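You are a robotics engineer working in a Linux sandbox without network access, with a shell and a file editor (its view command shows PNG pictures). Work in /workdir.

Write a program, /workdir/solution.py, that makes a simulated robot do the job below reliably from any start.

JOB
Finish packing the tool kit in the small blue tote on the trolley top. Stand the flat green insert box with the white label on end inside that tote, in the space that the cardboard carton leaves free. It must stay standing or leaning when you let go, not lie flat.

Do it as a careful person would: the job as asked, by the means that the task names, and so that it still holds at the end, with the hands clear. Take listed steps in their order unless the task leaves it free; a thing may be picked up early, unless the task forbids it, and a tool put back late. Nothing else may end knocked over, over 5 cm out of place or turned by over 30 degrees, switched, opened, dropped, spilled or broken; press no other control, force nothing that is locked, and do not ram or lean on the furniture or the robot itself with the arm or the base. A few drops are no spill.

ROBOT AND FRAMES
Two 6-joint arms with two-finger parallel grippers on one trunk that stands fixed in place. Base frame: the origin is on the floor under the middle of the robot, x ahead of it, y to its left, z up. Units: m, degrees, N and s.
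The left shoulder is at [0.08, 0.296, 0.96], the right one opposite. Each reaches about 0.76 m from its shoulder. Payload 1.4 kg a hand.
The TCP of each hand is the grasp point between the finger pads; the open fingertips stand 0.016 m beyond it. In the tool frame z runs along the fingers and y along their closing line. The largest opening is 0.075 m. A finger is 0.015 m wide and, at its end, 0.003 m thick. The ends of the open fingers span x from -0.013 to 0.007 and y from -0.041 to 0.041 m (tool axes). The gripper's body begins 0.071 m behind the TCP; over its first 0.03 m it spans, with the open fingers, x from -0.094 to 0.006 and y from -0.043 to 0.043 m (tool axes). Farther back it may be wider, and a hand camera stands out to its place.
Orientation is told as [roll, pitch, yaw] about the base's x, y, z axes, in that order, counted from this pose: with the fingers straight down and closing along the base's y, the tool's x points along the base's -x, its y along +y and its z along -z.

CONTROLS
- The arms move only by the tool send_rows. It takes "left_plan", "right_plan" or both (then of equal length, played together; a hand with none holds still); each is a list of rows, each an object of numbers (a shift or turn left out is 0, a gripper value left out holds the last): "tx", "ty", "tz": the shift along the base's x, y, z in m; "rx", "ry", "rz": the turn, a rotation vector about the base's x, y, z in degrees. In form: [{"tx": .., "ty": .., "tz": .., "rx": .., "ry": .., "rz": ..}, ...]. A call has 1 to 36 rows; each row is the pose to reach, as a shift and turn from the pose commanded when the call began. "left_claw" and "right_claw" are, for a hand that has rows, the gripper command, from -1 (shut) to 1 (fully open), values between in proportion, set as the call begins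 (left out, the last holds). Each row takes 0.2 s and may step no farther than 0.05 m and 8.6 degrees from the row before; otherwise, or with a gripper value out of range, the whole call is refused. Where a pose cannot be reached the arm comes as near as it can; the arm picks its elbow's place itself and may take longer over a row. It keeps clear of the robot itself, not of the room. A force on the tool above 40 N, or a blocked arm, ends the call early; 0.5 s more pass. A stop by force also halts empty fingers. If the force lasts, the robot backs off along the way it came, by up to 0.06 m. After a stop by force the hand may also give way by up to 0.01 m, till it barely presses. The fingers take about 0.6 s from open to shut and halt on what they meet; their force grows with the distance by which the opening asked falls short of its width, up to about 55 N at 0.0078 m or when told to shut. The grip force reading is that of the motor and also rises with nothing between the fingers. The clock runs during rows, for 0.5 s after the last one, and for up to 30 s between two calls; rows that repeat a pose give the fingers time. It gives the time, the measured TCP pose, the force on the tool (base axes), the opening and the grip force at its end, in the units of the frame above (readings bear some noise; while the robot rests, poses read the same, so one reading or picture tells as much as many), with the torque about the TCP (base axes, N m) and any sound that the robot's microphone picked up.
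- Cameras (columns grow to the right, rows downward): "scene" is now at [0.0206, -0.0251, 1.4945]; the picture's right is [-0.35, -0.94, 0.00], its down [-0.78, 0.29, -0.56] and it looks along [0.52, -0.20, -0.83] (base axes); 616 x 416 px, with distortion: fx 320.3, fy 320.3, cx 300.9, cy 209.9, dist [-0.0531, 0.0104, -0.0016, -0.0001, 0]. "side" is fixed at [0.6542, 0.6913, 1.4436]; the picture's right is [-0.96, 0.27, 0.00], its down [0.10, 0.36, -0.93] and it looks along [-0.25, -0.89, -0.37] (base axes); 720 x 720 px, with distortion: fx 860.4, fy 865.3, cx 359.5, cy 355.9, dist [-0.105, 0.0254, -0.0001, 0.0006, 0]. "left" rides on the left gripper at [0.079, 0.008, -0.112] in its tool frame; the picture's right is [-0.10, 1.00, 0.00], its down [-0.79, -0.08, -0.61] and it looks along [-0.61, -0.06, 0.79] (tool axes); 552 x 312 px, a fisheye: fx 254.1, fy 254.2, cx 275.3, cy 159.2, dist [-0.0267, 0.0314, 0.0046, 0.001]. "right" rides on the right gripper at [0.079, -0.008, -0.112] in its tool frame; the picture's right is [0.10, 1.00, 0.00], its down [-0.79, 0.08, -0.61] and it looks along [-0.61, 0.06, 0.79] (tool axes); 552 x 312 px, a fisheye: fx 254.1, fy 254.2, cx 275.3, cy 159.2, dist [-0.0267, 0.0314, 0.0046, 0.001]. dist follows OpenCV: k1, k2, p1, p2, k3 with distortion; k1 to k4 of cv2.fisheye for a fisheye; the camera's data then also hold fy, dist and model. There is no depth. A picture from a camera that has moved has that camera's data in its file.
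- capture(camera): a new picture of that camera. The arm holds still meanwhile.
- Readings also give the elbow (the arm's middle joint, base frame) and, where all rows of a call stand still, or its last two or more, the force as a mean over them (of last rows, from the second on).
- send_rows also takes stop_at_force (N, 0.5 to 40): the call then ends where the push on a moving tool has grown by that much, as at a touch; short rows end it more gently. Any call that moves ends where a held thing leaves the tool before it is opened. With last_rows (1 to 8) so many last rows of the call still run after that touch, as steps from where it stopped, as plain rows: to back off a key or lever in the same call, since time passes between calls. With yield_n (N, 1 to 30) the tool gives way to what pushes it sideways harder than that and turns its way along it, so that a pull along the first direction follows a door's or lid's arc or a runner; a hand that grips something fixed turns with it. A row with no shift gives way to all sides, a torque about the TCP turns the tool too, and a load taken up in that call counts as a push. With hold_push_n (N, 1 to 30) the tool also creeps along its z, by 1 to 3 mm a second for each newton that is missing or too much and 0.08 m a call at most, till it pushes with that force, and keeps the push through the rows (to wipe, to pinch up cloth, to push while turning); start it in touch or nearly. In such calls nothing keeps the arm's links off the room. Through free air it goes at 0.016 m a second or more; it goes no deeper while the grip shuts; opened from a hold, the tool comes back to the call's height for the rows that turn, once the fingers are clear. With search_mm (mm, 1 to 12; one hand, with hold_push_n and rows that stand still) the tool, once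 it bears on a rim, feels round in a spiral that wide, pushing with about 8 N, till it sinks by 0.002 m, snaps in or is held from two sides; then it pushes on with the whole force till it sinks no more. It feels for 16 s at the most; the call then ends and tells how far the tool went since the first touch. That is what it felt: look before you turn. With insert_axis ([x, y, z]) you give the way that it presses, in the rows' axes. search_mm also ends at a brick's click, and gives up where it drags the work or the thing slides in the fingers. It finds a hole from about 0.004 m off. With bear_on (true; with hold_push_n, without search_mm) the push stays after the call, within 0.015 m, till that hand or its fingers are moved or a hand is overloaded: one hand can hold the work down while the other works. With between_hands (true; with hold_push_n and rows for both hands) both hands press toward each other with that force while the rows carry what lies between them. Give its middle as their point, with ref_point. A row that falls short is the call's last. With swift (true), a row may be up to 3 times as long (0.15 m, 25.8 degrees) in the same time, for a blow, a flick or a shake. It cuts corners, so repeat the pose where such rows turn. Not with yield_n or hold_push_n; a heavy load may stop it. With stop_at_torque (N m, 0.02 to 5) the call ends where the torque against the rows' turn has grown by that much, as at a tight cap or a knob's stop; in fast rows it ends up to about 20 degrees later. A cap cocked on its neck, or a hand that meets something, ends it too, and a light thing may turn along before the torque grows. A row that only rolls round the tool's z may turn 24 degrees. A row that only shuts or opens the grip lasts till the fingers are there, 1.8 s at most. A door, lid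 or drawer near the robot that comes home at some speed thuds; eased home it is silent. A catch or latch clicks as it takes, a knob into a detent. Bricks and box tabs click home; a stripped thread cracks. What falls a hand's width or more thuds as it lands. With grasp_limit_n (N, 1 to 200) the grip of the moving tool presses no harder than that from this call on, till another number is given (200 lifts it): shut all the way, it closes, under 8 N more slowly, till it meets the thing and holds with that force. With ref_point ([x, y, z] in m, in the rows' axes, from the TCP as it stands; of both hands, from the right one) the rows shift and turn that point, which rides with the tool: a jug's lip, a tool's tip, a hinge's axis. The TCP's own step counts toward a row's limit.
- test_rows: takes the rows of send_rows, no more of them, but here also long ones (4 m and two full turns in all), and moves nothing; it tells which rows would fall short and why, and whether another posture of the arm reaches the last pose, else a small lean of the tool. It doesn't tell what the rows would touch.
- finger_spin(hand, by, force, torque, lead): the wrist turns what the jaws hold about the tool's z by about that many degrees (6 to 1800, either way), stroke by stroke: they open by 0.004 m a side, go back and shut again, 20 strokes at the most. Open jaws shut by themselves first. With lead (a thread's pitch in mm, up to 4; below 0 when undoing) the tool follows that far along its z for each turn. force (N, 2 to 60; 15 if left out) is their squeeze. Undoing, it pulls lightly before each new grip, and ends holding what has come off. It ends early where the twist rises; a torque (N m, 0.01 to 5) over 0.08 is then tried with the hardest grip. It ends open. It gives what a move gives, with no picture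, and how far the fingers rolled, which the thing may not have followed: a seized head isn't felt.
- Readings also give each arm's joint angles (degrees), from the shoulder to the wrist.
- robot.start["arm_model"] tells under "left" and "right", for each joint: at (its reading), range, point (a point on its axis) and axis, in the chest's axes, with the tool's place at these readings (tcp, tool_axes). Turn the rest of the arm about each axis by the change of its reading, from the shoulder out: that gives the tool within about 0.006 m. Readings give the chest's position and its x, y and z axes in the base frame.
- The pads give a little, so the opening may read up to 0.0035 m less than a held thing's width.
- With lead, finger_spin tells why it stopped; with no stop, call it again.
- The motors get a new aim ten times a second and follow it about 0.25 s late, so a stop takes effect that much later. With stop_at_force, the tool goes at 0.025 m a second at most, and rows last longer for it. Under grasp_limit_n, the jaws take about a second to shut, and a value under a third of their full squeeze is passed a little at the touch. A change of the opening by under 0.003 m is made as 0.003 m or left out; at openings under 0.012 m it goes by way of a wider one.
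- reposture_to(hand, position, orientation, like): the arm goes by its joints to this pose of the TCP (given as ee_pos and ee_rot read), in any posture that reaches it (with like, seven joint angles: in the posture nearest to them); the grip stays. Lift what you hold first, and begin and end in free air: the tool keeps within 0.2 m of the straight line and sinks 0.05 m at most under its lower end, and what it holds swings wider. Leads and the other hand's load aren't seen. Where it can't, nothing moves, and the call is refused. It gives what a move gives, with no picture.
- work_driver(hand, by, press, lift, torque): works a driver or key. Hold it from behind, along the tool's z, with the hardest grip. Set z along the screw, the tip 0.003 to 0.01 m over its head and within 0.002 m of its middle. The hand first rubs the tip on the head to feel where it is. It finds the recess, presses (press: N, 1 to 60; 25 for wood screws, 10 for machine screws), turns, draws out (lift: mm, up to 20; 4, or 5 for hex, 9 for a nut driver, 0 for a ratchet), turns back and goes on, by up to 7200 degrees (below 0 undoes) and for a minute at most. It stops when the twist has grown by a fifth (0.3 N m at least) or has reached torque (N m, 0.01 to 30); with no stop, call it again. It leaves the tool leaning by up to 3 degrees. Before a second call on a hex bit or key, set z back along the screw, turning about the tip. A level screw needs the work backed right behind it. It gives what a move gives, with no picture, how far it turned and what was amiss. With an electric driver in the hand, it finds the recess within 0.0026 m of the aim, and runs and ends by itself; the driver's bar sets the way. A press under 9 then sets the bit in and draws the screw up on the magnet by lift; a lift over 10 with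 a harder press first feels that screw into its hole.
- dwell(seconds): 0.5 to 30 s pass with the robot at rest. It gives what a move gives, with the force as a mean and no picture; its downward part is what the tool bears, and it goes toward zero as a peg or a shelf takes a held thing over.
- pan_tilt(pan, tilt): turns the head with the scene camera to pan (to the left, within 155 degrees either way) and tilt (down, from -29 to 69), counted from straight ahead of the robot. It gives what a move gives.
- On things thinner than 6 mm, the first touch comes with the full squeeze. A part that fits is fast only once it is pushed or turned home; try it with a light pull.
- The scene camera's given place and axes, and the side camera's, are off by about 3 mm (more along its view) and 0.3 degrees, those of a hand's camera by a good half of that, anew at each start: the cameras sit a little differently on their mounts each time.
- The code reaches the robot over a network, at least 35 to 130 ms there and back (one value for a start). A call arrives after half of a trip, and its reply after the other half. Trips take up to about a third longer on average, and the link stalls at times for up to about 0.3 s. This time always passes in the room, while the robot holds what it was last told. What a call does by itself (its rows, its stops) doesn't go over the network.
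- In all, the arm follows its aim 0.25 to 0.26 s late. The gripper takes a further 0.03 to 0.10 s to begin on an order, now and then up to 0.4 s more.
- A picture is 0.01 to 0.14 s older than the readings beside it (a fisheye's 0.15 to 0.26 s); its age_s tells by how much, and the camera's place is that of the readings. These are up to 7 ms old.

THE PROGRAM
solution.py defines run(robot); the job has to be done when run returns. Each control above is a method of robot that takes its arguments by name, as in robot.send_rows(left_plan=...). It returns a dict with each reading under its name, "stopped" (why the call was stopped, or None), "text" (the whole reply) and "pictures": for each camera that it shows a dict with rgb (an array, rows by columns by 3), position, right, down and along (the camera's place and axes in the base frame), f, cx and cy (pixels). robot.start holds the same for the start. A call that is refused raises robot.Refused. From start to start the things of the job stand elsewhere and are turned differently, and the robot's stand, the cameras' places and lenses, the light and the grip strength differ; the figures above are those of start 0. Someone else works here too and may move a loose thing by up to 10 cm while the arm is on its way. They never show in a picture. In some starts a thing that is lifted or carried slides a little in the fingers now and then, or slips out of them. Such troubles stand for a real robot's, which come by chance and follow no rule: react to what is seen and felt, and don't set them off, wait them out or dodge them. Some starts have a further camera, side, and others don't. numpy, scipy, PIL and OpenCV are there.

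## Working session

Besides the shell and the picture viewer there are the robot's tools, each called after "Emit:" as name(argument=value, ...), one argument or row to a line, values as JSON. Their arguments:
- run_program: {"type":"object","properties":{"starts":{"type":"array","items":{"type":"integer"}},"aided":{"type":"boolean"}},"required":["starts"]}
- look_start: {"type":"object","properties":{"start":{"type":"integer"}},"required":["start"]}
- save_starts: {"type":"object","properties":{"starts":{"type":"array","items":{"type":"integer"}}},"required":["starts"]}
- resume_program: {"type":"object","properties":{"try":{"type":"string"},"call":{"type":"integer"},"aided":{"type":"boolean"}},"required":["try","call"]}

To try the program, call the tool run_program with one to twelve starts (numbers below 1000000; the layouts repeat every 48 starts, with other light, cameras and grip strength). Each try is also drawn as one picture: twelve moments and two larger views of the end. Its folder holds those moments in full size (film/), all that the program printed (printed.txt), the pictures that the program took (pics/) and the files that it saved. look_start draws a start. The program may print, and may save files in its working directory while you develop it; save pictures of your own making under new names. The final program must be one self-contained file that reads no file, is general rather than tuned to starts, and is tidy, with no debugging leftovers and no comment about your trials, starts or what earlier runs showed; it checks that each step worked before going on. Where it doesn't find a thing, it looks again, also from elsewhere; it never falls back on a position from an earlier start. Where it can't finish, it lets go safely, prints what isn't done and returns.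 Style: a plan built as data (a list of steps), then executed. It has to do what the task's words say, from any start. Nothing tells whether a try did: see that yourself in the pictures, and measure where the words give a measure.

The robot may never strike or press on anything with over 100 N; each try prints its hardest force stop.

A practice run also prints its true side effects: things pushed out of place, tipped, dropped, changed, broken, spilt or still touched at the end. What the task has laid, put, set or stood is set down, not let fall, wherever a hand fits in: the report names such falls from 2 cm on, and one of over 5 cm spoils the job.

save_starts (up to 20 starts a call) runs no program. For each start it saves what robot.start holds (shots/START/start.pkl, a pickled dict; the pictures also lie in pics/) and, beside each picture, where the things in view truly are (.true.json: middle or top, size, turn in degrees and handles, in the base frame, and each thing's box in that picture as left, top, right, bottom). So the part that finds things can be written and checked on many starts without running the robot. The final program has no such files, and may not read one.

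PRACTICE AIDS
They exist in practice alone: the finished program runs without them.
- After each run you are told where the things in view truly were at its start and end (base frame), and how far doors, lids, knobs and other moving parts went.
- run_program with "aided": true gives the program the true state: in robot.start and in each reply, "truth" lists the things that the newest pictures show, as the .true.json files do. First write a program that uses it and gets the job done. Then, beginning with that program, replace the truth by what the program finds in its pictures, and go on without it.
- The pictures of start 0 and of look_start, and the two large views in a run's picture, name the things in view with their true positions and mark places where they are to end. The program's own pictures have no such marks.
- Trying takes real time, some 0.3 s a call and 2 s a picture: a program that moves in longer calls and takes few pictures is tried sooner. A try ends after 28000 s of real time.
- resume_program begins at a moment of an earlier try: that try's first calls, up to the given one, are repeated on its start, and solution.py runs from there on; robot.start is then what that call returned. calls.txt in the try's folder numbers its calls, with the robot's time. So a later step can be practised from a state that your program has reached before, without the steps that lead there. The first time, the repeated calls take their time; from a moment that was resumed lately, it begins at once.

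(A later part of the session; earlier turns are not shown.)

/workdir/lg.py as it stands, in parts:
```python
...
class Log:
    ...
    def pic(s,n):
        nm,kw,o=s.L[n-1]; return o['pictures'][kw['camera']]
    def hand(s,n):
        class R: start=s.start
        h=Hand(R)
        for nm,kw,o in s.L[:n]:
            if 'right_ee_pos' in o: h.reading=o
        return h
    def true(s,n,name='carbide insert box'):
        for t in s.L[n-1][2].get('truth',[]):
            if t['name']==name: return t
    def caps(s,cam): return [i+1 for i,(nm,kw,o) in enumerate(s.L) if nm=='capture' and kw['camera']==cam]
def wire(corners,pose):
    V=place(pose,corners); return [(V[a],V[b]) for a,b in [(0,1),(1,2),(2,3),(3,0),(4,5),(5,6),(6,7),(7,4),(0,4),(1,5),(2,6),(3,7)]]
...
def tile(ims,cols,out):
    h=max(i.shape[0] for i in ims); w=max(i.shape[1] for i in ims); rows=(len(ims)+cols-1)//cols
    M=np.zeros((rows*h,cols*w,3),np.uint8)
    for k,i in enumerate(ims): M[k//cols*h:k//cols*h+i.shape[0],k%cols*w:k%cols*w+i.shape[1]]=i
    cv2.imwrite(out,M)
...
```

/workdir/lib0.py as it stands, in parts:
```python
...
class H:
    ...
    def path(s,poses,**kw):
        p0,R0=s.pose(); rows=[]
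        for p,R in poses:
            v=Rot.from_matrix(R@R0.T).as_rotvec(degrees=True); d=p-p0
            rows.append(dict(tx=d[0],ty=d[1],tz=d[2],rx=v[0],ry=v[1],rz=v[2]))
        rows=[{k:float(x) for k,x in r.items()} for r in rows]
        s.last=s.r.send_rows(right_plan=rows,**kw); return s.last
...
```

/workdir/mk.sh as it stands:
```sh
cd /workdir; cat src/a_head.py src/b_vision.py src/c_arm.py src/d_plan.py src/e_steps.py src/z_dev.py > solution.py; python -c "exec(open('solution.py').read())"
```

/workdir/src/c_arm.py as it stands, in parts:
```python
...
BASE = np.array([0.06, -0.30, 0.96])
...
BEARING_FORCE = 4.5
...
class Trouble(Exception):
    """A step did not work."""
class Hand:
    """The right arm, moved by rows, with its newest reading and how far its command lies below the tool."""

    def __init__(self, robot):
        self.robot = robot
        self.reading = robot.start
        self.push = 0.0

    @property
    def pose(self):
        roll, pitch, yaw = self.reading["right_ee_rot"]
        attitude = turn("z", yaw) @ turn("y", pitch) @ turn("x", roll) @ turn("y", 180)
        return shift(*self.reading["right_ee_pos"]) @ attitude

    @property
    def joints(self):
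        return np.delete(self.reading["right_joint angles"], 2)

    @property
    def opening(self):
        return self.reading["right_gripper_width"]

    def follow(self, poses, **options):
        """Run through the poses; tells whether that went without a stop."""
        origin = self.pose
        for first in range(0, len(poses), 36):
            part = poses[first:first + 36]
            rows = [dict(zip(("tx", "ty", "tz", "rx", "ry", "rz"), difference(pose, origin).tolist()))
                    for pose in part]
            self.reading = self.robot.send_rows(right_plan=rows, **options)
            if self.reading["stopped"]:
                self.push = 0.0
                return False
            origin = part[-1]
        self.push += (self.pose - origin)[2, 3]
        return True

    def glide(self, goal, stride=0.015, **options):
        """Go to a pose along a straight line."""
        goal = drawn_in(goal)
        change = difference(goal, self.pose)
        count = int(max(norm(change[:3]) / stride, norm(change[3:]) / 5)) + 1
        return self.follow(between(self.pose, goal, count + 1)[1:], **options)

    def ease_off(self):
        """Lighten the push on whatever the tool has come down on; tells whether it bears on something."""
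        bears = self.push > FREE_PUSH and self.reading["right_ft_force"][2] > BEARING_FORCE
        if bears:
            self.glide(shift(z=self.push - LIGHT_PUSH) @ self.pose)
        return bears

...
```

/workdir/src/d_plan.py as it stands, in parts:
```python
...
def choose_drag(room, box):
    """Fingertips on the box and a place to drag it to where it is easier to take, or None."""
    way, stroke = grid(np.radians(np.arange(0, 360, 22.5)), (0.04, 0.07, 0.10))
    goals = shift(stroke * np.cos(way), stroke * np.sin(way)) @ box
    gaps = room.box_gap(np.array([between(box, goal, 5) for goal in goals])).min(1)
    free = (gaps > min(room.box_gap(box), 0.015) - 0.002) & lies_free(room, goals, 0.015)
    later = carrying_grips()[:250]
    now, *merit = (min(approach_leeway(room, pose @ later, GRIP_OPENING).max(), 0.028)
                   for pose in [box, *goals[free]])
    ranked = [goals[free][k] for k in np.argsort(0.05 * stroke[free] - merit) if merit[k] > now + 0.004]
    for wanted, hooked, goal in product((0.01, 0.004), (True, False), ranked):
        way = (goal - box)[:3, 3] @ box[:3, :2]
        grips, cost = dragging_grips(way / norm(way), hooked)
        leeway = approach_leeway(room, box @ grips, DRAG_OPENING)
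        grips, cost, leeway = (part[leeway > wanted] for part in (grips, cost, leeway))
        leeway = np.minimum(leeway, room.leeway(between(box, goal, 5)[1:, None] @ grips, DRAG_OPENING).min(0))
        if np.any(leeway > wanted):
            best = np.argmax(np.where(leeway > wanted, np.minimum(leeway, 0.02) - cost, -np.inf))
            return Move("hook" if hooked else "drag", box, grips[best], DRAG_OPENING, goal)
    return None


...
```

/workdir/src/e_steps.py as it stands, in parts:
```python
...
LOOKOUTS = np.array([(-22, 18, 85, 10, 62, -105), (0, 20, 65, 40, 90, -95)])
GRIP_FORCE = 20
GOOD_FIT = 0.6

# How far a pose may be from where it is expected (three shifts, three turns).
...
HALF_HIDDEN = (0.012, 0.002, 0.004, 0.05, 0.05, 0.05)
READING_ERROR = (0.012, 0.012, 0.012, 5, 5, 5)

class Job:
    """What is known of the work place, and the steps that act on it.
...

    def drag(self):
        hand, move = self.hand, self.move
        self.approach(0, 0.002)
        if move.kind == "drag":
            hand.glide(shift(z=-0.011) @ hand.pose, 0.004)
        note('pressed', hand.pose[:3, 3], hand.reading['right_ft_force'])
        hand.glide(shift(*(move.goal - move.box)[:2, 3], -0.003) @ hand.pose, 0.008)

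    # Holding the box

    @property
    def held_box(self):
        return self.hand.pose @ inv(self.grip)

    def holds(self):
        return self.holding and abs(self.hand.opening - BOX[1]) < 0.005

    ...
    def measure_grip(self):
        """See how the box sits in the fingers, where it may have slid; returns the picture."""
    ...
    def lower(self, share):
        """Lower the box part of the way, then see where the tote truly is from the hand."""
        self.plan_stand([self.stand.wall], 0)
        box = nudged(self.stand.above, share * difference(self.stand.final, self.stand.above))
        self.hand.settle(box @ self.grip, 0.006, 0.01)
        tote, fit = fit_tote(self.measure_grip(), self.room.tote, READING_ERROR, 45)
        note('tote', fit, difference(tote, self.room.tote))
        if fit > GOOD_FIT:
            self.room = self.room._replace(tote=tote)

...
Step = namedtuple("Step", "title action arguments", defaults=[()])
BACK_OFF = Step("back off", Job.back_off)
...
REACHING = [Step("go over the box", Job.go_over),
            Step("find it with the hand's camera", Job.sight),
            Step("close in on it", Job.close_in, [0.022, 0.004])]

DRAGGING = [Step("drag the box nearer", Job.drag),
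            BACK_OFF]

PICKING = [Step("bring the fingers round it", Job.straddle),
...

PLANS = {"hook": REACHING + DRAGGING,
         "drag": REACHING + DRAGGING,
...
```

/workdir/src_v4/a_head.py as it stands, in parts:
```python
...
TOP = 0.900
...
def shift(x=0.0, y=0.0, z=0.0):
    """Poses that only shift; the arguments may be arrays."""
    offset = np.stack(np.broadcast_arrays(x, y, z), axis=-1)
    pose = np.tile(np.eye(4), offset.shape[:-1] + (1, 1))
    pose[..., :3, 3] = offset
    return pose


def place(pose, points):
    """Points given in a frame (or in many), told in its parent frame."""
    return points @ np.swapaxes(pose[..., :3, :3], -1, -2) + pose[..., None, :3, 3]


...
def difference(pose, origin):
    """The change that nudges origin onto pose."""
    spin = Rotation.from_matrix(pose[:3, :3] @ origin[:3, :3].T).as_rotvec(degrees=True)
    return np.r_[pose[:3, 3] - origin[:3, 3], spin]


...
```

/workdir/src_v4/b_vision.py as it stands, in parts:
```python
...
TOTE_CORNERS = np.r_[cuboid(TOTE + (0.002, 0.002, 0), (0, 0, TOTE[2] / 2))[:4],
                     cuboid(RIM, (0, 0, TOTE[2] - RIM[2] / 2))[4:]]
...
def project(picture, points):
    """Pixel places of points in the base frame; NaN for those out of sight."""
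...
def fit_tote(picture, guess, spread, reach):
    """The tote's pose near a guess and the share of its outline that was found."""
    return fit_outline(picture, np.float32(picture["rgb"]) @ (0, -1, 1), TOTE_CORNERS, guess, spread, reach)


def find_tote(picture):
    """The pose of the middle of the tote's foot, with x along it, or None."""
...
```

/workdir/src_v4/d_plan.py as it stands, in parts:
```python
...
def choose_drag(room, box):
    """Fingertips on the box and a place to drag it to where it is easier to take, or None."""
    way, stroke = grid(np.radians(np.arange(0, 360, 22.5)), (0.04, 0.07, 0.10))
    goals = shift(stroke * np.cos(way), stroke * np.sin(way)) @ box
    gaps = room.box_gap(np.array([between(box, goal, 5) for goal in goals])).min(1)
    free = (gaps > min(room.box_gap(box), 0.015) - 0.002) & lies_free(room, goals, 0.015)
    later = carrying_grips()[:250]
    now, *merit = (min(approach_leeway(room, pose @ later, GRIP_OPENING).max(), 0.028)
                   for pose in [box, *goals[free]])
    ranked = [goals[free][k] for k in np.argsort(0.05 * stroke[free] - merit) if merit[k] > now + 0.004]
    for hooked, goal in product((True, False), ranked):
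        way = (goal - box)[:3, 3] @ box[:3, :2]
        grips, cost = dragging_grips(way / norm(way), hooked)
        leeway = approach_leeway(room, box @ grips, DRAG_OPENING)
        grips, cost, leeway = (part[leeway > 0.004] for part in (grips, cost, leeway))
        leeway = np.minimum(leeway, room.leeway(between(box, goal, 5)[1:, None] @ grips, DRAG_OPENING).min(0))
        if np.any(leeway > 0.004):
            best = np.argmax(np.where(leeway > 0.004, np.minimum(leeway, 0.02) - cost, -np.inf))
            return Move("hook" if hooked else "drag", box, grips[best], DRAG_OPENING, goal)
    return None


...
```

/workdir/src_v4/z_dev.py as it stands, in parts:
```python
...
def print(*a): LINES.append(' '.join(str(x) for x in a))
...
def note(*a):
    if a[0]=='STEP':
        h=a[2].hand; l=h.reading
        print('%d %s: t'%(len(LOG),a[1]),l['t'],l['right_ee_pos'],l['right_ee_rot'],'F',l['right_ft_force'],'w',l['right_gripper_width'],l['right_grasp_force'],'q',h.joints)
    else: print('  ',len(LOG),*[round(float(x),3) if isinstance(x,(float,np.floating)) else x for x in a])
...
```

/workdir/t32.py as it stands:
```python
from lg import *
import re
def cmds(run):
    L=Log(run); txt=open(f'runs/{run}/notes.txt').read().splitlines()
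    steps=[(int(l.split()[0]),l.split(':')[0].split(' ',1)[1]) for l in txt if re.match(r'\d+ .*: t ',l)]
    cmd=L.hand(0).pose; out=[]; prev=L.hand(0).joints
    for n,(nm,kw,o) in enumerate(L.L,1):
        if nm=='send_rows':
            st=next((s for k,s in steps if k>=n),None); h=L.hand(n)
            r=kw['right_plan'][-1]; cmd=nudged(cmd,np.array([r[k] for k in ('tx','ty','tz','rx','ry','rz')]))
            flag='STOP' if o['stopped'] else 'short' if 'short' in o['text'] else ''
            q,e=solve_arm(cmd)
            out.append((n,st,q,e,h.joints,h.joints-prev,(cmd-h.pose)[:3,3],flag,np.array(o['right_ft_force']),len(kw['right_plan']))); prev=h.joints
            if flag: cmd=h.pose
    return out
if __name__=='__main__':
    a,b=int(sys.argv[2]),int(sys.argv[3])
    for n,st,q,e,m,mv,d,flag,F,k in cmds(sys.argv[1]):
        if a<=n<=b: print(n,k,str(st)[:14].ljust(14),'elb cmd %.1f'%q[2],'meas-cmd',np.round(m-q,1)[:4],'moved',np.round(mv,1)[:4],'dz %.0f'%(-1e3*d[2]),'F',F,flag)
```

View /workdir/v_t34.png

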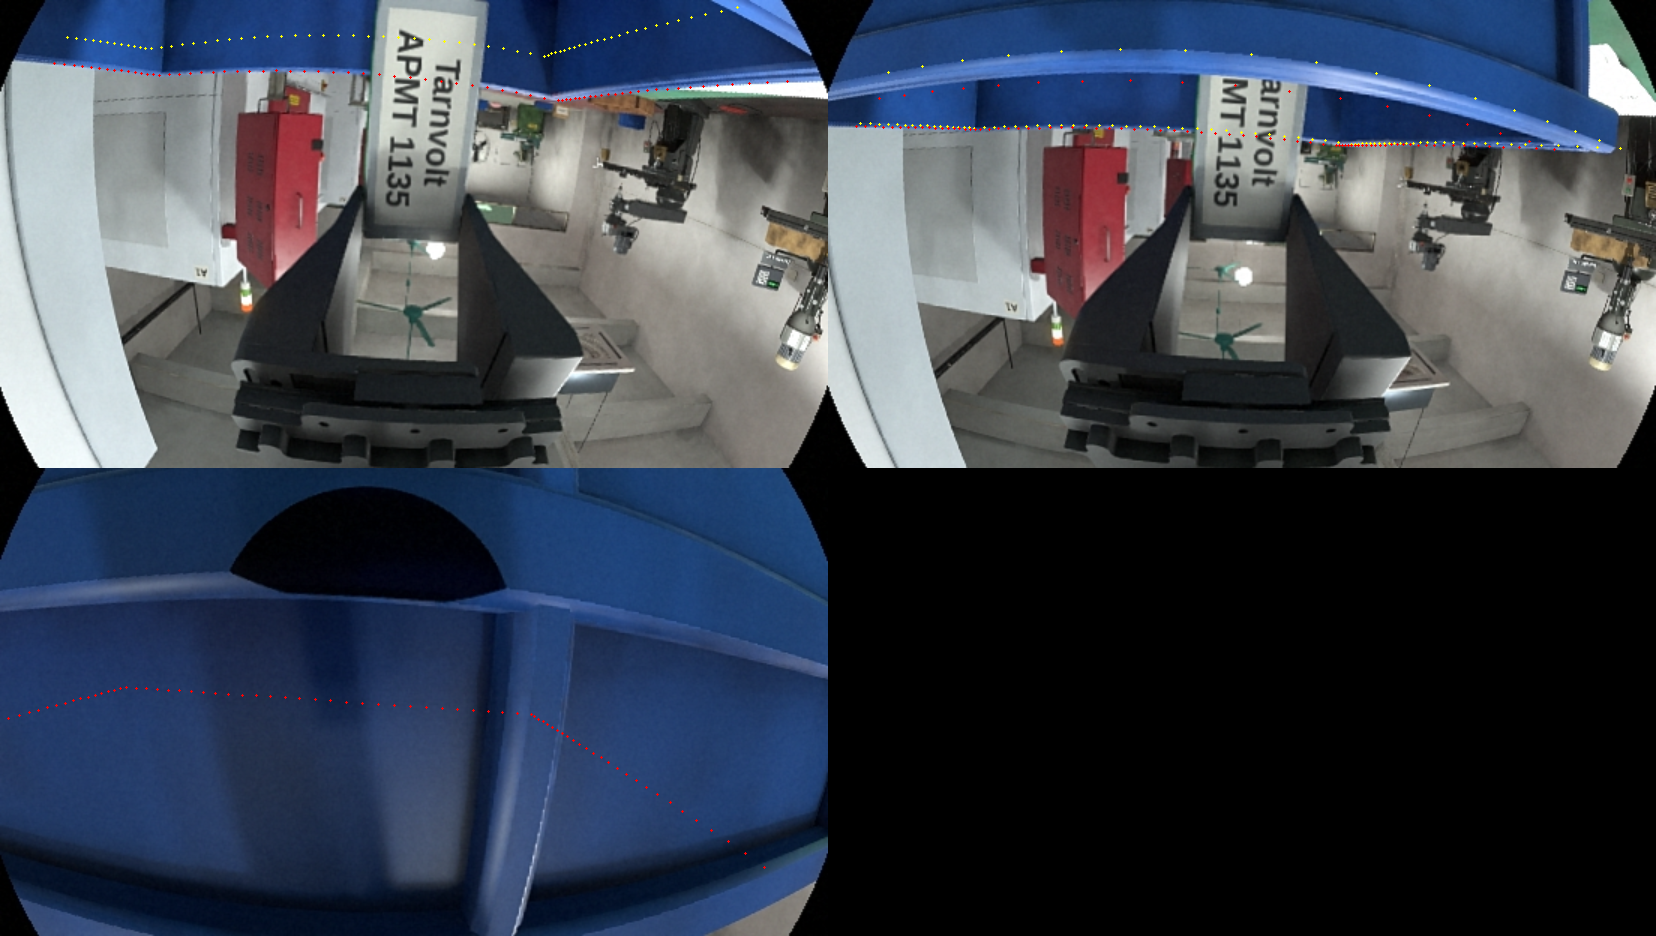

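```bash
cd /workdir && cat > t35.py <<'E'
from lg import *
import re,glob,os
def arr(l,k=0): return np.array(re.findall(r'\[([^\]]*)\]',l)[k].split(),float)
R=[]
for run in sorted(glob.glob('runs/01[89]_*')+glob.glob('runs/02[0-27-9]_*')+glob.glob('runs/03*')):
    run=os.path.basename(run)
    try: L=Log(run); txt=open(f'runs/{run}/notes.txt').read().splitlines()
    except Exception: continue
    dn=[l for l in txt if re.match(r'\s+\d+ down ',l)]
    if not dn: continue
    n=int(dn[-1].split()[0]); foot=arr(dn[-1]); ang=float(dn[-1].split()[-1])
    tl=[l for l in txt if re.match(r'\s+\d+ tote ',l) and int(l.split()[0])<n][-2:]
    b=L.true(n+1); t=L.true(int(tl[0].split()[0]),'small parts tote'); t2=L.true(n+1,'small parts tote')
    if b is None or t is None: continue
    est=-foot[1]+0.048*np.cos(np.radians(ang))-0.0065*np.sin(np.radians(ang))*0
    n2=int(tl[1].split()[0]); cam=L.pic(n2)['position'][2]-(TOP+0.1+arr(tl[0])[2])
    R.append((run,1e3*(b['centre'][0]-t['centre'][0]-est),1e3*arr(tl[1])[0],1e3*arr(tl[1])[1],1e3*arr(tl[1])[2],1e3*cam,float(tl[1].split()[2]),1e3*(t2['centre'][0]-t['centre'][0]) if t2 else 0))
for r in sorted(R,key=lambda r:r[2]): print(r[0].ljust(13),'err %.1f  fit2 dx %.1f dy %.1f dz %.1f  cam over rim %.0f share %.2f tote moved %.0f'%r[1:])
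A=np.array([r[1:] for r in R]); print(np.polyfit(A[:,1],A[:,0],1),A[:,0].std(),(A[:,0]-A[:,1]).std(),(A[:,0]-0.5*A[:,1]).std())
E
python t35.py
```

```text
027_start242  err -6.7  fit2 dx -5.2 dy -4.8 dz -8.2  cam over rim 18 share 0.86 tote moved 0
027_start199  err -7.1  fit2 dx -4.7 dy -1.3 dz -6.1  cam over rim 13 share 0.86 tote moved 0
019_start103  err -6.7  fit2 dx -3.4 dy -4.3 dz -4.5  cam over rim 18 share 0.88 tote moved 0
027_start206  err -6.5  fit2 dx -3.2 dy -1.0 dz -1.3  cam over rim 23 share 0.86 tote moved 0
022_start162  err -5.5  fit2 dx -2.9 dy 1.1 dz -0.8  cam over rim 32 share 0.88 tote moved 0
021_start153  err -6.6  fit2 dx -2.5 dy 1.5 dz 0.8  cam over rim 16 share 0.88 tote moved 0
021_start147  err -7.6  fit2 dx -2.2 dy -0.6 dz -3.7  cam over rim 35 share 0.87 tote moved 0
019_start110  err -5.7  fit2 dx -2.1 dy -0.8 dz -1.4  cam over rim 29 share 0.87 tote moved 0
027_start119  err -9.0  fit2 dx -2.1 dy -0.2 dz 0.8  cam over rim 10 share 0.85 tote moved 0
019_start99   err -7.9  fit2 dx -1.9 dy 0.5 dz -5.5  cam over rim 24 share 0.87 tote moved 0
021_start149  err -6.5  fit2 dx -1.9 dy 1.7 dz -0.5  cam over rim 34 share 0.87 tote moved 0
022_start157  err -6.8  fit2 dx -1.9 dy 0.2 dz 0.0  cam over rim 37 share 0.88 tote moved 0
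027_start257  err -8.0  fit2 dx -1.6 dy -1.5 dz 0.1  cam over rim 25 share 0.88 tote moved 0
021_start114  err -5.8  fit2 dx -1.3 dy -0.2 dz -0.4  cam over rim 31 share 0.88 tote moved 0
022_start163  err -7.9  fit2 dx -1.3 dy -1.2 dz -1.8  cam over rim 37 share 0.89 tote moved 0
027_start71   err -8.0  fit2 dx -1.3 dy 0.7 dz 0.0  cam over rim 10 share 0.85 tote moved 0
022_start158  err -9.7  fit2 dx -1.2 dy -0.2 dz -1.0  cam over rim 54 share 0.89 tote moved 0
018_start146  err -8.5  fit2 dx -1.1 dy 2.7 dz 2.4  cam over rim 23 share 0.87 tote moved 0
018_start65   err -8.5  fit2 dx -1.1 dy -0.7 dz 0.7  cam over rim 26 share 0.86 tote moved 0
019_start101  err -6.9  fit2 dx -1.1 dy 0.4 dz -0.4  cam over rim 29 share 0.87 tote moved 0
021_start115  err -6.8  fit2 dx -1.0 dy -0.0 dz 0.4  cam over rim 20 share 0.87 tote moved 0
022_start160  err -6.0  fit2 dx -1.0 dy -0.4 dz -0.9  cam over rim 36 share 0.86 tote moved 0
018_start113  err -6.9  fit2 dx -0.8 dy 0.1 dz 0.1  cam over rim 25 share 0.86 tote moved 0
021_start112  err -8.7  fit2 dx -0.8 dy -0.9 dz -0.7  cam over rim 38 share 0.88 tote moved 0
021_start148  err -7.0  fit2 dx -0.8 dy 0.9 dz -2.0  cam over rim 34 share 0.88 tote moved 0
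019_start106  err -7.1  fit2 dx -0.7 dy 0.8 dz -0.5  cam over rim 40 share 0.88 tote moved 0
019_start109  err -6.4  fit2 dx -0.6 dy -2.5 dz -2.4  cam over rim 36 share 0.88 tote moved 0
019_start108  err -5.4  fit2 dx -0.5 dy -0.8 dz -0.3  cam over rim 28 share 0.86 tote moved 0
022_start209  err -6.9  fit2 dx -0.5 dy -2.3 dz 0.4  cam over rim 24 share 0.88 tote moved 0
021_start145  err -4.3  fit2 dx -0.4 dy -0.0 dz -0.2  cam over rim 31 share 0.87 tote moved 0
021_start111  err -5.3  fit2 dx -0.3 dy 2.8 dz 1.7  cam over rim 5 share 0.87 tote moved 0
021_start150  err -4.2  fit2 dx -0.3 dy -0.2 dz 0.9  cam over rim 17 share 0.87 tote moved 0
022_start156  err -6.7  fit2 dx -0.3 dy 1.0 dz -0.4  cam over rim 32 share 0.88 tote moved 0
022_start203  err -9.4  fit2 dx -0.3 dy 1.1 dz -0.1  cam over rim 39 share 0.87 tote moved 0
019_start100  err -5.2  fit2 dx -0.2 dy 0.9 dz 1.3  cam over rim 38 share 0.87 tote moved 0
019_start96   err -4.8  fit2 dx -0.2 dy 0.2 dz 0.1  cam over rim 22 share 0.86 tote moved 0
027_start211  err -3.8  fit2 dx -0.1 dy 0.9 dz -1.0  cam over rim 12 share 0.85 tote moved 0
018_start155  err -6.7  fit2 dx 0.1 dy -15.6 dz -5.5  cam over rim 31 share 0.86 tote moved 0
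019_start97   err -5.7  fit2 dx 0.1 dy 0.9 dz -0.9  cam over rim 50 share 0.88 tote moved 0
018_start9    err -6.2  fit2 dx 0.2 dy -2.1 dz -0.7  cam over rim 25 share 0.87 tote moved 0
021_start151  err -5.1  fit2 dx 0.2 dy 1.6 dz 0.4  cam over rim 25 share 0.87 tote moved 0
027_start305  err -5.6  fit2 dx 0.4 dy 0.5 dz -2.0  cam over rim 18 share 0.87 tote moved 0
018_start104  err -7.8  fit2 dx 0.6 dy 3.1 dz 2.5  cam over rim 34 share 0.88 tote moved 0
027_start23   err -7.5  fit2 dx 0.6 dy 0.1 dz -1.4  cam over rim 8 share 0.85 tote moved 0
021_start144  err -5.7  fit2 dx 0.7 dy -2.7 dz -0.4  cam over rim 24 share 0.88 tote moved 0
019_start161  err -7.7  fit2 dx 0.9 dy 0.1 dz 3.2  cam over rim 41 share 0.87 tote moved 0
022_start159  err -5.3  fit2 dx 1.8 dy 0.2 dz 0.5  cam over rim 3 share 0.87 tote moved 0
027_start167  err -2.8  fit2 dx 1.9 dy -3.4 dz -1.6  cam over rim 4 share 0.87 tote moved 0
022_start154  err -7.0  fit2 dx 2.4 dy -1.5 dz 1.3  cam over rim 34 share 0.88 tote moved 0
019_start105  err -6.1  fit2 dx 2.9 dy 0.2 dz 2.9  cam over rim 22 share 0.88 tote moved 0
022_start194  err -5.9  fit2 dx 3.0 dy 0.9 dz 2.3  cam over rim 11 share 0.87 tote moved 0
022_start152  err -8.2  fit2 dx 3.4 dy 1.8 dz 5.2  cam over rim 32 share 0.87 tote moved 0
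027_start215  err 3.4  fit2 dx 10.9 dy -6.0 dz 1.6  cam over rim 6 share 0.87 tote moved 8
[ 0.4969 -6.2113] 1.9509296294419691 1.9593888466274527 1.579344183201137
```

```bash
cd /workdir && cat > t36.py <<'E'
from lg import *
import re,glob,os
def arr(l,k=0): return np.array(re.findall(r'\[([^\]]*)\]',l)[k].split(),float)
R=[]
OPT=[((0.012,)*3+(5,)*3,45),((0.006,)*3+(1.5,1.5,3),20),((0.003,)*3+(1,)*3,20),((0.002,)*3+(1,)*3,20),((0.001,)*3+(1,)*3,20),((0.001,)*3+(.5,)*3,20)]
for run in sorted(glob.glob('runs/01[89]_*')+glob.glob('runs/02[0-27-9]_*')):
    run=os.path.basename(run)
    try: L=Log(run); txt=open(f'runs/{run}/notes.txt').read().splitlines()
    except Exception: continue
    dn=[l for l in txt if re.match(r'\s+\d+ down ',l)]
    if not dn: continue
    n=int(dn[-1].split()[0]); foot=arr(dn[-1]); ang=float(dn[-1].split()[-1])
    tl=[l for l in txt if re.match(r'\s+\d+ tote ',l) and int(l.split()[0])<n][-2:]
    b=L.true(n+1); t=L.true(int(tl[0].split()[0]),'small parts tote')
    if b is None or t is None: continue
    est=-foot[1]+0.048*np.cos(np.radians(ang))-0.0065*np.sin(np.radians(ang))
    n1,n2=[int(l.split()[0]) for l in tl]
    sc=[k for k in L.caps('scene') if k<n1 and L.L[k-2][0]=='pan_tilt'][-1]
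    tote=find_tote(L.pic(sc)); t1,_=fit_tote(L.pic(n1),tote,OPT[0][0],45)
    def at(T): return place(T,np.array([[foot[0],foot[1],0.05]]))[0] if (T[:3,1]@[1,0,0])<0 else place(T,np.array([[foot[0],foot[1],0.05]]))[0]
    T2=[fit_tote(L.pic(n2),t1,s,r) for s,r in OPT]
    err=b['centre'][0]-t['centre'][0]-est
    e=[1e3*(err+(at(T)-at(T2[0][0]))[0]) for T,_ in T2+[(t1,0)]]
    R.append(e); 
    if np.ptp(e)>3 or norm((T2[0][0]-t1)[:3,3])>0.008: print(run,np.round(e,1),[round(s,2) for _,s in T2],'dy',np.round([1e3*(at(T)-at(t1))[1] for T,_ in T2],1),'dz',np.round([1e3*(at(T)-at(t1))[2] for T,_ in T2],1))
R=np.array(R); print(R.mean(0),R.std(0),np.abs(R).max(0))
E
python t36.py
```

```text
018_start155 [-0.4 -3.   0.2  1.8  2.9  0.   0.1] [np.float64(0.86), np.float64(0.49), np.float64(0.39), np.float64(0.36), np.float64(0.36), np.float64(0.22)] dy [-13.1   5.2   1.8   0.9   0.5  -0.3] dz [-10.9  -7.5  -7.   -7.   -7.1  -1.8]
019_start103 [-0.5 -2.8 16.8 16.8 16.8 16.8 16.8] [np.float64(0.64), np.float64(0.88), np.float64(0.27), np.float64(0.27), np.float64(0.27), np.float64(0.2)] dy [-4.2 -6.6 -0.4 -0.5 -0.6 -0.2] dz [1.9 2.6 0.5 0.6 0.5 0.3]
022_start162 [0.7 0.8 1.3 1.9 2.8 3.1 4. ] [np.float64(0.88), np.float64(0.88), np.float64(0.88), np.float64(0.88), np.float64(0.88), np.float64(0.88)] dy [0.9 1.  0.9 0.7 0.3 0.5] dz [-0.3 -0.3 -0.3 -0.3 -0.2 -0.4]
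022_start194 [ 0.4 -1.9 -2.6 -2.7 -2.8 -2.9 -3.1] [np.float64(0.87), np.float64(0.87), np.float64(0.87), np.float64(0.87), np.float64(0.87), np.float64(0.87)] dy [0.6 0.2 0.3 0.3 0.2 0.2] dz [2.1 2.2 2.2 2.2 2.2 2.2]
027_start199 [-0.9 -0.1  1.3  2.   2.7  2.5  1.5] [np.float64(0.86), np.float64(0.86), np.float64(0.87), np.float64(0.85), np.float64(0.85), np.float64(0.85)] dy [-1.4 -1.4 -0.6 -0.5 -0.  -0.2] dz [-7.9 -8.  -8.1 -8.2 -8.2 -8.1]
027_start215 [ 9.7  4.7  0.2 -0.  -0.4 -0.5 -0.5] [np.float64(0.87), np.float64(0.88), np.float64(0.86), np.float64(0.86), np.float64(0.86), np.float64(0.87)] dy [-5.6 -3.1 -1.  -0.6 -0.2 -0.1] dz [1.6 1.3 1.1 1.  1.  1. ]
027_start242 [-0.5  2.   7.3  7.8  9.4 11.6 11.8] [np.float64(0.84), np.float64(0.81), np.float64(0.56), np.float64(0.51), np.float64(0.45), np.float64(0.21)] dy [-10.3  -6.9  -3.7  -1.4   1.    0.1] dz [ 0.4 -0.1 -1.  -1.3 -1.3 -0.2]
[-0.1709 -0.3095  0.2612  0.3701  0.5748  0.5786  0.7187] [1.9464 1.5909 2.855  2.9077 3.069  3.1799 3.2426] [ 9.6708  4.6738 16.7847 16.789  16.8112 16.7914 16.7728]
```

```bash
cd /workdir && cat > t37.py <<'E'
from lg import *
import re,glob,os
def arr(l,k=0): return np.array(re.findall(r'\[([^\]]*)\]',l)[k].split(),float)
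R=[]
W=(0.012,)*3+(5,)*3; N=(0.003,)*3+(1,)*3; N2=(0.004,)*3+(1.5,)*3
def chain(pics,tote,opts):
    sh=[]
    for p,spreads in zip(pics,opts):
        for s in spreads:
            T,f=fit_tote(p,tote,s,45)
            if f>0.8: break
        if f>0.6: tote=T
        sh.append(round(float(f),2))
    return tote,sh
for run in sorted(glob.glob('runs/01[89]_*')+glob.glob('runs/02[0-27-9]_*')):
    run=os.path.basename(run)
    try: L=Log(run); txt=open(f'runs/{run}/notes.txt').read().splitlines()
    except Exception: continue
    dn=[l for l in txt if re.match(r'\s+\d+ down ',l)]
    if not dn: continue
    n=int(dn[-1].split()[0]); foot=arr(dn[-1]); ang=float(dn[-1].split()[-1])
    tl=[l for l in txt if re.match(r'\s+\d+ tote ',l) and int(l.split()[0])<n][-2:]
    b=L.true(n+1); t=L.true(int(tl[0].split()[0]),'small parts tote')
    if b is None or t is None: continue
    est=-foot[1]+0.048*np.cos(np.radians(ang))-0.0065*np.sin(np.radians(ang))
    n1,n2=[int(l.split()[0]) for l in tl]
    sc=[k for k in L.caps('scene') if k<n1 and L.L[k-2][0]=='pan_tilt'][-1]
    tote=find_tote(L.pic(sc))
    def at(T): return place(T,np.array([[foot[0],foot[1],0.05]]))[0]
    T2=[chain([L.pic(n1),L.pic(n2)],tote,o) for o in ([[W],[W]],[[W],[N,W]],[[N,W],[N,W]],[[W],[N2,W]])]
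    err=b['centre'][0]-t['centre'][0]-est
    e=[1e3*(err+(at(T)-at(T2[0][0]))[0]) for T,_ in T2]
    R.append(e); 
    if np.ptp(e)>2.5 or min(T2[0][1])<0.8: print(run,np.round(e,1),[s for _,s in T2],[l.split()[2] for l in tl])
R=np.array(R); print(R.mean(0),R.std(0),np.abs(R).max(0))
E
python t37.py
```

```text
018_start155 [-0.4 -0.2 -0.2 -0.3] [[0.31, 0.86], [0.31, 0.85], [0.31, 0.85], [0.31, 0.86]] ['0.309', '0.862']
019_start103 [-0.5  0.2  0.2  0.4] [[0.38, 0.88], [0.38, 0.88], [0.38, 0.88], [0.38, 0.88]] ['0.377', '0.875']
022_start159 [ 1.  -0.5 -2.2 -0.4] [[0.85, 0.87], [0.85, 0.87], [0.84, 0.87], [0.85, 0.87]] ['0.853', '0.87']
022_start194 [ 0.4 -2.7 -2.9 -2.4] [[0.85, 0.87], [0.85, 0.87], [0.85, 0.87], [0.85, 0.87]] ['0.85', '0.871']
027_start167 [ 3.4  2.4 -0.3  2.4] [[0.88, 0.87], [0.88, 0.87], [0.82, 0.86], [0.88, 0.87]] ['0.881', '0.866']
027_start199 [-0.9  1.3  1.3  0.9] [[0.0, 0.86], [0.0, 0.86], [0.0, 0.86], [0.0, 0.86]] ['0.0', '0.862']
027_start206 [-0.2  1.1  2.4  0.9] [[0.87, 0.86], [0.87, 0.88], [0.81, 0.85], [0.87, 0.88]] ['0.866', '0.864']
027_start215 [9.7 4.5 4.  4.5] [[0.86, 0.87], [0.86, 0.88], [0.88, 0.86], [0.86, 0.88]] ['0.859', '0.867']
027_start242 [-0.5  1.5  1.5  0.8] [[0.55, 0.86], [0.55, 0.87], [0.55, 0.87], [0.55, 0.86]] ['0.554', '0.864']
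[-0.1709 -0.0907 -0.1706 -0.1554] [1.9464 1.5201 1.6148 1.5009] [9.6708 4.4752 4.0351 4.4908]
```

```bash
cd /workdir && cat > t38.py <<'E'
from lg import *
import re
ims=[]
for run in sys.argv[1:]:
    L=Log(run); txt=open(f'runs/{run}/notes.txt').read().splitlines()
    ns=[int(l.split()[0]) for l in txt if re.match(r'\s+\d+ tote ',l)][-2:]
    sc=[k for k in L.caps('scene') if k<ns[0] and L.L[k-2][0]=='pan_tilt'][-1]
    tote=find_tote(L.pic(sc))
    for n in ns:
        p=L.pic(n); im=p['rgb'][...,::-1].copy()
        new,fit=fit_tote(p,tote,(0.012,0.012,0.012,5,5,5),45); print(run,n,fit,difference(new,tote))
        for pose,col in ((tote,(0,255,255)),(new,(0,0,255))):
            for a,b in wire(TOTE_CORNERS,pose)[4:8]:
                px=project(p,np.linspace(a,b,30))
                for q in px[np.isfinite(px).all(1)]: cv2.circle(im,tuple(np.int32(q)),1,col,-1)
        ims.append(im)
tile(ims,2,'v_t38.png')
E
python t38.py 027_start199 027_start242 019_start103 018_start155
```

```text
027_start199 56 0.0 [0. 0. 0. 0. 0. 0.]
027_start199 58 0.8615384615384616 [-0.0047 -0.0013 -0.0061 -0.6905  1.8123 -1.0972]
027_start242 48 0.5538461538461539 [ -0.0036   0.0142  -0.0037  -0.8475   7.177  -11.1093]
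027_start242 50 0.8636363636363636 [-0.0052 -0.0048 -0.0082  1.0099  2.4434 -1.4451]
019_start103 50 0.37681159420289856 [ 0.0057  0.011  -0.001  -1.9955  9.8242 -9.7135]
019_start103 52 0.875 [-0.0034 -0.0043 -0.0045 -0.8974  1.9687 -0.4267]
018_start155 79 0.3090909090909091 [ 0.0005 -0.0009  0.0037  1.3326  2.6528  0.4821]
018_start155 81 0.8615384615384616 [ 0.0001 -0.0156 -0.0055 -1.0994  2.3725  0.0002]
```

View /workdir/v_t38.png

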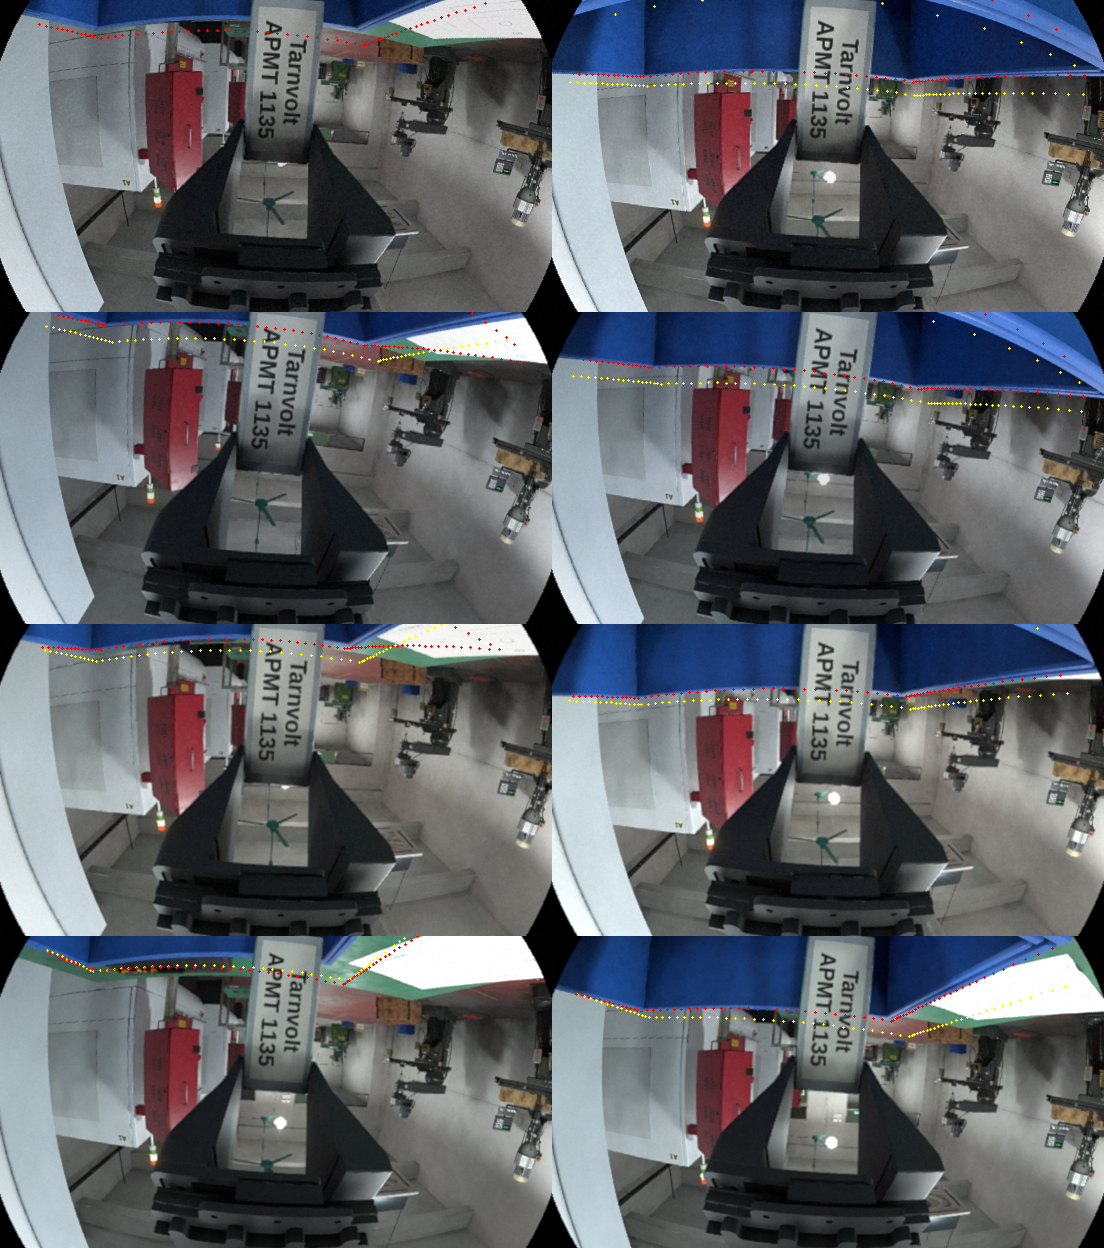

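```bash
cd /workdir && cat > t39.py <<'E'
from lg import *
import re,glob,os
R=[]
for run in sorted(glob.glob('runs/01[6-9]_*')+glob.glob('runs/02[0-27-9]_*')):
    run=os.path.basename(run)
    try: L=Log(run); txt=open(f'runs/{run}/notes.txt').read().splitlines()
    except Exception: continue
    steps=[(int(l.split()[0]),l.split(':')[0].split(' ',1)[1]) for l in txt if re.match(r'\d+ .*: t ',l)]
    for n,(nm,kw,o) in enumerate(L.L,1):
        if nm=='send_rows' and next((s for k,s in steps if k>=n),None)=='close in on it' and kw['right_plan'][-1]['tz']<-0.003:
            R.append((norm(np.array(o['right_ee_pos'][:2])-BASE[:2]),o['right_ft_force'][2]))
R=np.array(R)
for lo in np.arange(0.25,0.7,0.1):
    m=(R[:,0]>=lo)&(R[:,0]<lo+0.1)
    if m.any(): print('%.2f'%lo,m.sum(),np.percentile(R[m,1],[5,50,95,100]))
E
python t39.py; python t32.py 027_start215 96 109 | cut -c1-170
```

```text
0.25 33 [0.36 1.8  3.08 3.6 ]
0.35 105 [-0.48  1.4   2.78  3.8 ]
0.45 62 [-2.8    0.4    2.695  3.1  ]
0.55 87 [-3.44  0.1   2.77  3.1 ]
0.65 10 [-1.41  -0.1    1.875  2.1  ]
97 2 close in on it elb cmd 33.7 meas-cmd [-0.4 -2.5  3.7 -3.2] moved [  0.2  11.3 -18.3   7.2] dz 9 F [-14.1   0.4  -4.5] 
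98 1 close in on it elb cmd 33.3 meas-cmd [-0.3 -1.1  2.  -0.8] moved [ 0.1  1.8 -2.1  4.2] dz -0 F [-9.9 -0.2 -4. ] 
99 1 close in on it elb cmd 35.0 meas-cmd [-0.2  1.  -0.5  0.6] moved [ 0.   0.6 -0.8 -0.8] dz -9 F [12.3 -1.5  3.4] 
100 1 close in on it elb cmd 37.4 meas-cmd [-0.1  1.4 -1.1  1.1] moved [ 0.  -1.6  1.8 -0.9] dz -10 F [-3.9  0.2 -2.1] 
102 2 drag the box n elb cmd 39.4 meas-cmd [ 0.   0.2 -0.5  0.2] moved [-0.1  0.1  2.6 -4.2] dz 1 F [ 3.6 -0.3  2.9] 
103 1 drag the box n elb cmd 38.5 meas-cmd [ 0.  -0.6  0.1 -0.1] moved [-0.2  0.5 -0.3  0.9] dz 6 F [-14.2   1.1  -3.9] 
104 1 drag the box n elb cmd 37.9 meas-cmd [ 0.1 -1.2  0.9 -0.6] moved [ 0.   0.3  0.2 -0.3] dz 8 F [-10.7   0.6  -2. ] 
105 1 drag the box n elb cmd 37.0 meas-cmd [-0.  -1.4  1.8 -1.2] moved [-0.1  0.4  0.   0. ] dz 6 F [-9.2  1.2 -2.4] 
106 1 drag the box n elb cmd 36.1 meas-cmd [ 0.  -1.1  1.1 -1.1] moved [ 0.1  0.5 -1.6  0.8] dz 7 F [-13.2   1.   -2.6] 
107 3 drag the box n elb cmd 40.4 meas-cmd [ 0.  -0.7 -0.4 -1.1] moved [ 0.  -0.5  2.8 -3.4] dz 11 F [ 7.7 -0.6  6.5] 
108 13 drag the box n elb cmd 88.7 meas-cmd [-0.1 -0.2 -0.9 -2.4] moved [ -1.2 -27.6  47.8 -21.6] dz 13 F [5.7 0.3 1.6] 
109 4 back off       elb cmd 84.4 meas-cmd [-0.1  0.4  1.  -0.9] moved [ 0.2 -4.  -2.4 10.4] dz -8 F [-0.3  0.1 -1.8] 
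```

```bash
cd /workdir && python - <<'E'
p='src/d_plan.py'; s=open(p).read()
s=s.replace("""    for wanted, hooked, goal in product((0.01, 0.004), (True, False), ranked):""","""    hook_first = len(room.tried) % 2 == 1
    for hooked, goal in product((hook_first, not hook_first), ranked):""")
s=s.replace("""(part[leeway > wanted] for part""","""(part[leeway > 0.004] for part""")
s=s.replace("""        if np.any(leeway > wanted):
            best = np.argmax(np.where(leeway > wanted,""","""        if np.any(leeway > 0.004):
            best = np.argmax(np.where(leeway > 0.004,""")
s=s.replace('''    """Fingertips on the box and a place to drag it to where it is easier to take, or None."""''','''    """Fingertips on the box and a place to drag it to where it is easier to take, or None.

    Bearing on the lid and hooking behind the box take turns.
    """''')
open(p,'w').write(s)
p='src/e_steps.py'; s=open(p).read()
old=s[s.index("    def drag(self):"):s.index("    # Holding the box")]
s=s.replace(old,'''    def press(self):
        """Lower the fingertips until they are felt to bear on the lid."""
        for _ in range(9):
            if self.hand.upward_force > DRAG_FORCE:
                return
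            self.hand.glide(shift(z=-0.005) @ self.hand.pose)
        raise Trouble("the fingers feel no box under them")

    def drag(self, share):
        """Draw the box this share of the way to its goal."""
        way = share * (self.move.goal - self.move.box)[:2, 3]
        note('pressed', self.hand.pose[:3, 3], self.hand.reading['right_ft_force'])
        self.hand.glide(shift(*way, -0.003) @ self.hand.pose, 0.008)

''')
s=s.replace("""GRIP_FORCE = 20
""","""GRIP_FORCE, DRAG_FORCE = 20, 7
""")
s=s.replace("""DRAGGING = [Step("drag the box nearer", Job.drag),
            BACK_OFF]
""","""HOOKING = [Step("reach down behind it", Job.approach, [0, 0.002]),
           Step("draw it nearer", Job.drag, [1]),
           BACK_OFF]

DRAGGING = [Step("bring the fingertips to its lid", Job.approach, [0, 0.002]),
            Step("bear on the lid", Job.press),
            Step("drag the box half of the way", Job.drag, [0.5]),
            Step("bear on the lid anew", Job.press),
            Step("drag it the rest of the way", Job.drag, [0.5]),
            BACK_OFF]
""")
s=s.replace('''PLANS = {"hook": REACHING + DRAGGING,''','''PLANS = {"hook": REACHING + HOOKING,''')
s=s.replace("""        tote, fit = fit_tote(self.measure_grip(), self.room.tote, READING_ERROR, 45)
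""","""        picture = self.measure_grip()
        tote, fit = fit_tote(picture, self.room.tote, FOUND_BEFORE, 45)
        if fit < CLOSE_FIT:
            tote, fit = fit_tote(picture, self.room.tote, READING_ERROR, 45)
""")
s=s.replace("""GOOD_FIT = 0.6
""","""GOOD_FIT, CLOSE_FIT = 0.6, 0.82
""")
s=s.replace("""READING_ERROR = (""","""FOUND_BEFORE = (0.003, 0.003, 0.003, 1, 1, 1)
READING_ERROR = (""")
open(p,'w').write(s)
p='src/c_arm.py'; s=open(p).read()
s=s.replace("""    def follow(self, poses, **options):""","""    @property
    def upward_force(self):
        return self.reading["right_ft_force"][2]

    def follow(self, poses, **options):""")
s=s.replace("""self.reading["right_ft_force"][2] > BEARING_FORCE""","""self.upward_force > BEARING_FORCE""")
open(p,'w').write(s)
E
sh mk.sh
```

```text
(no output)
```

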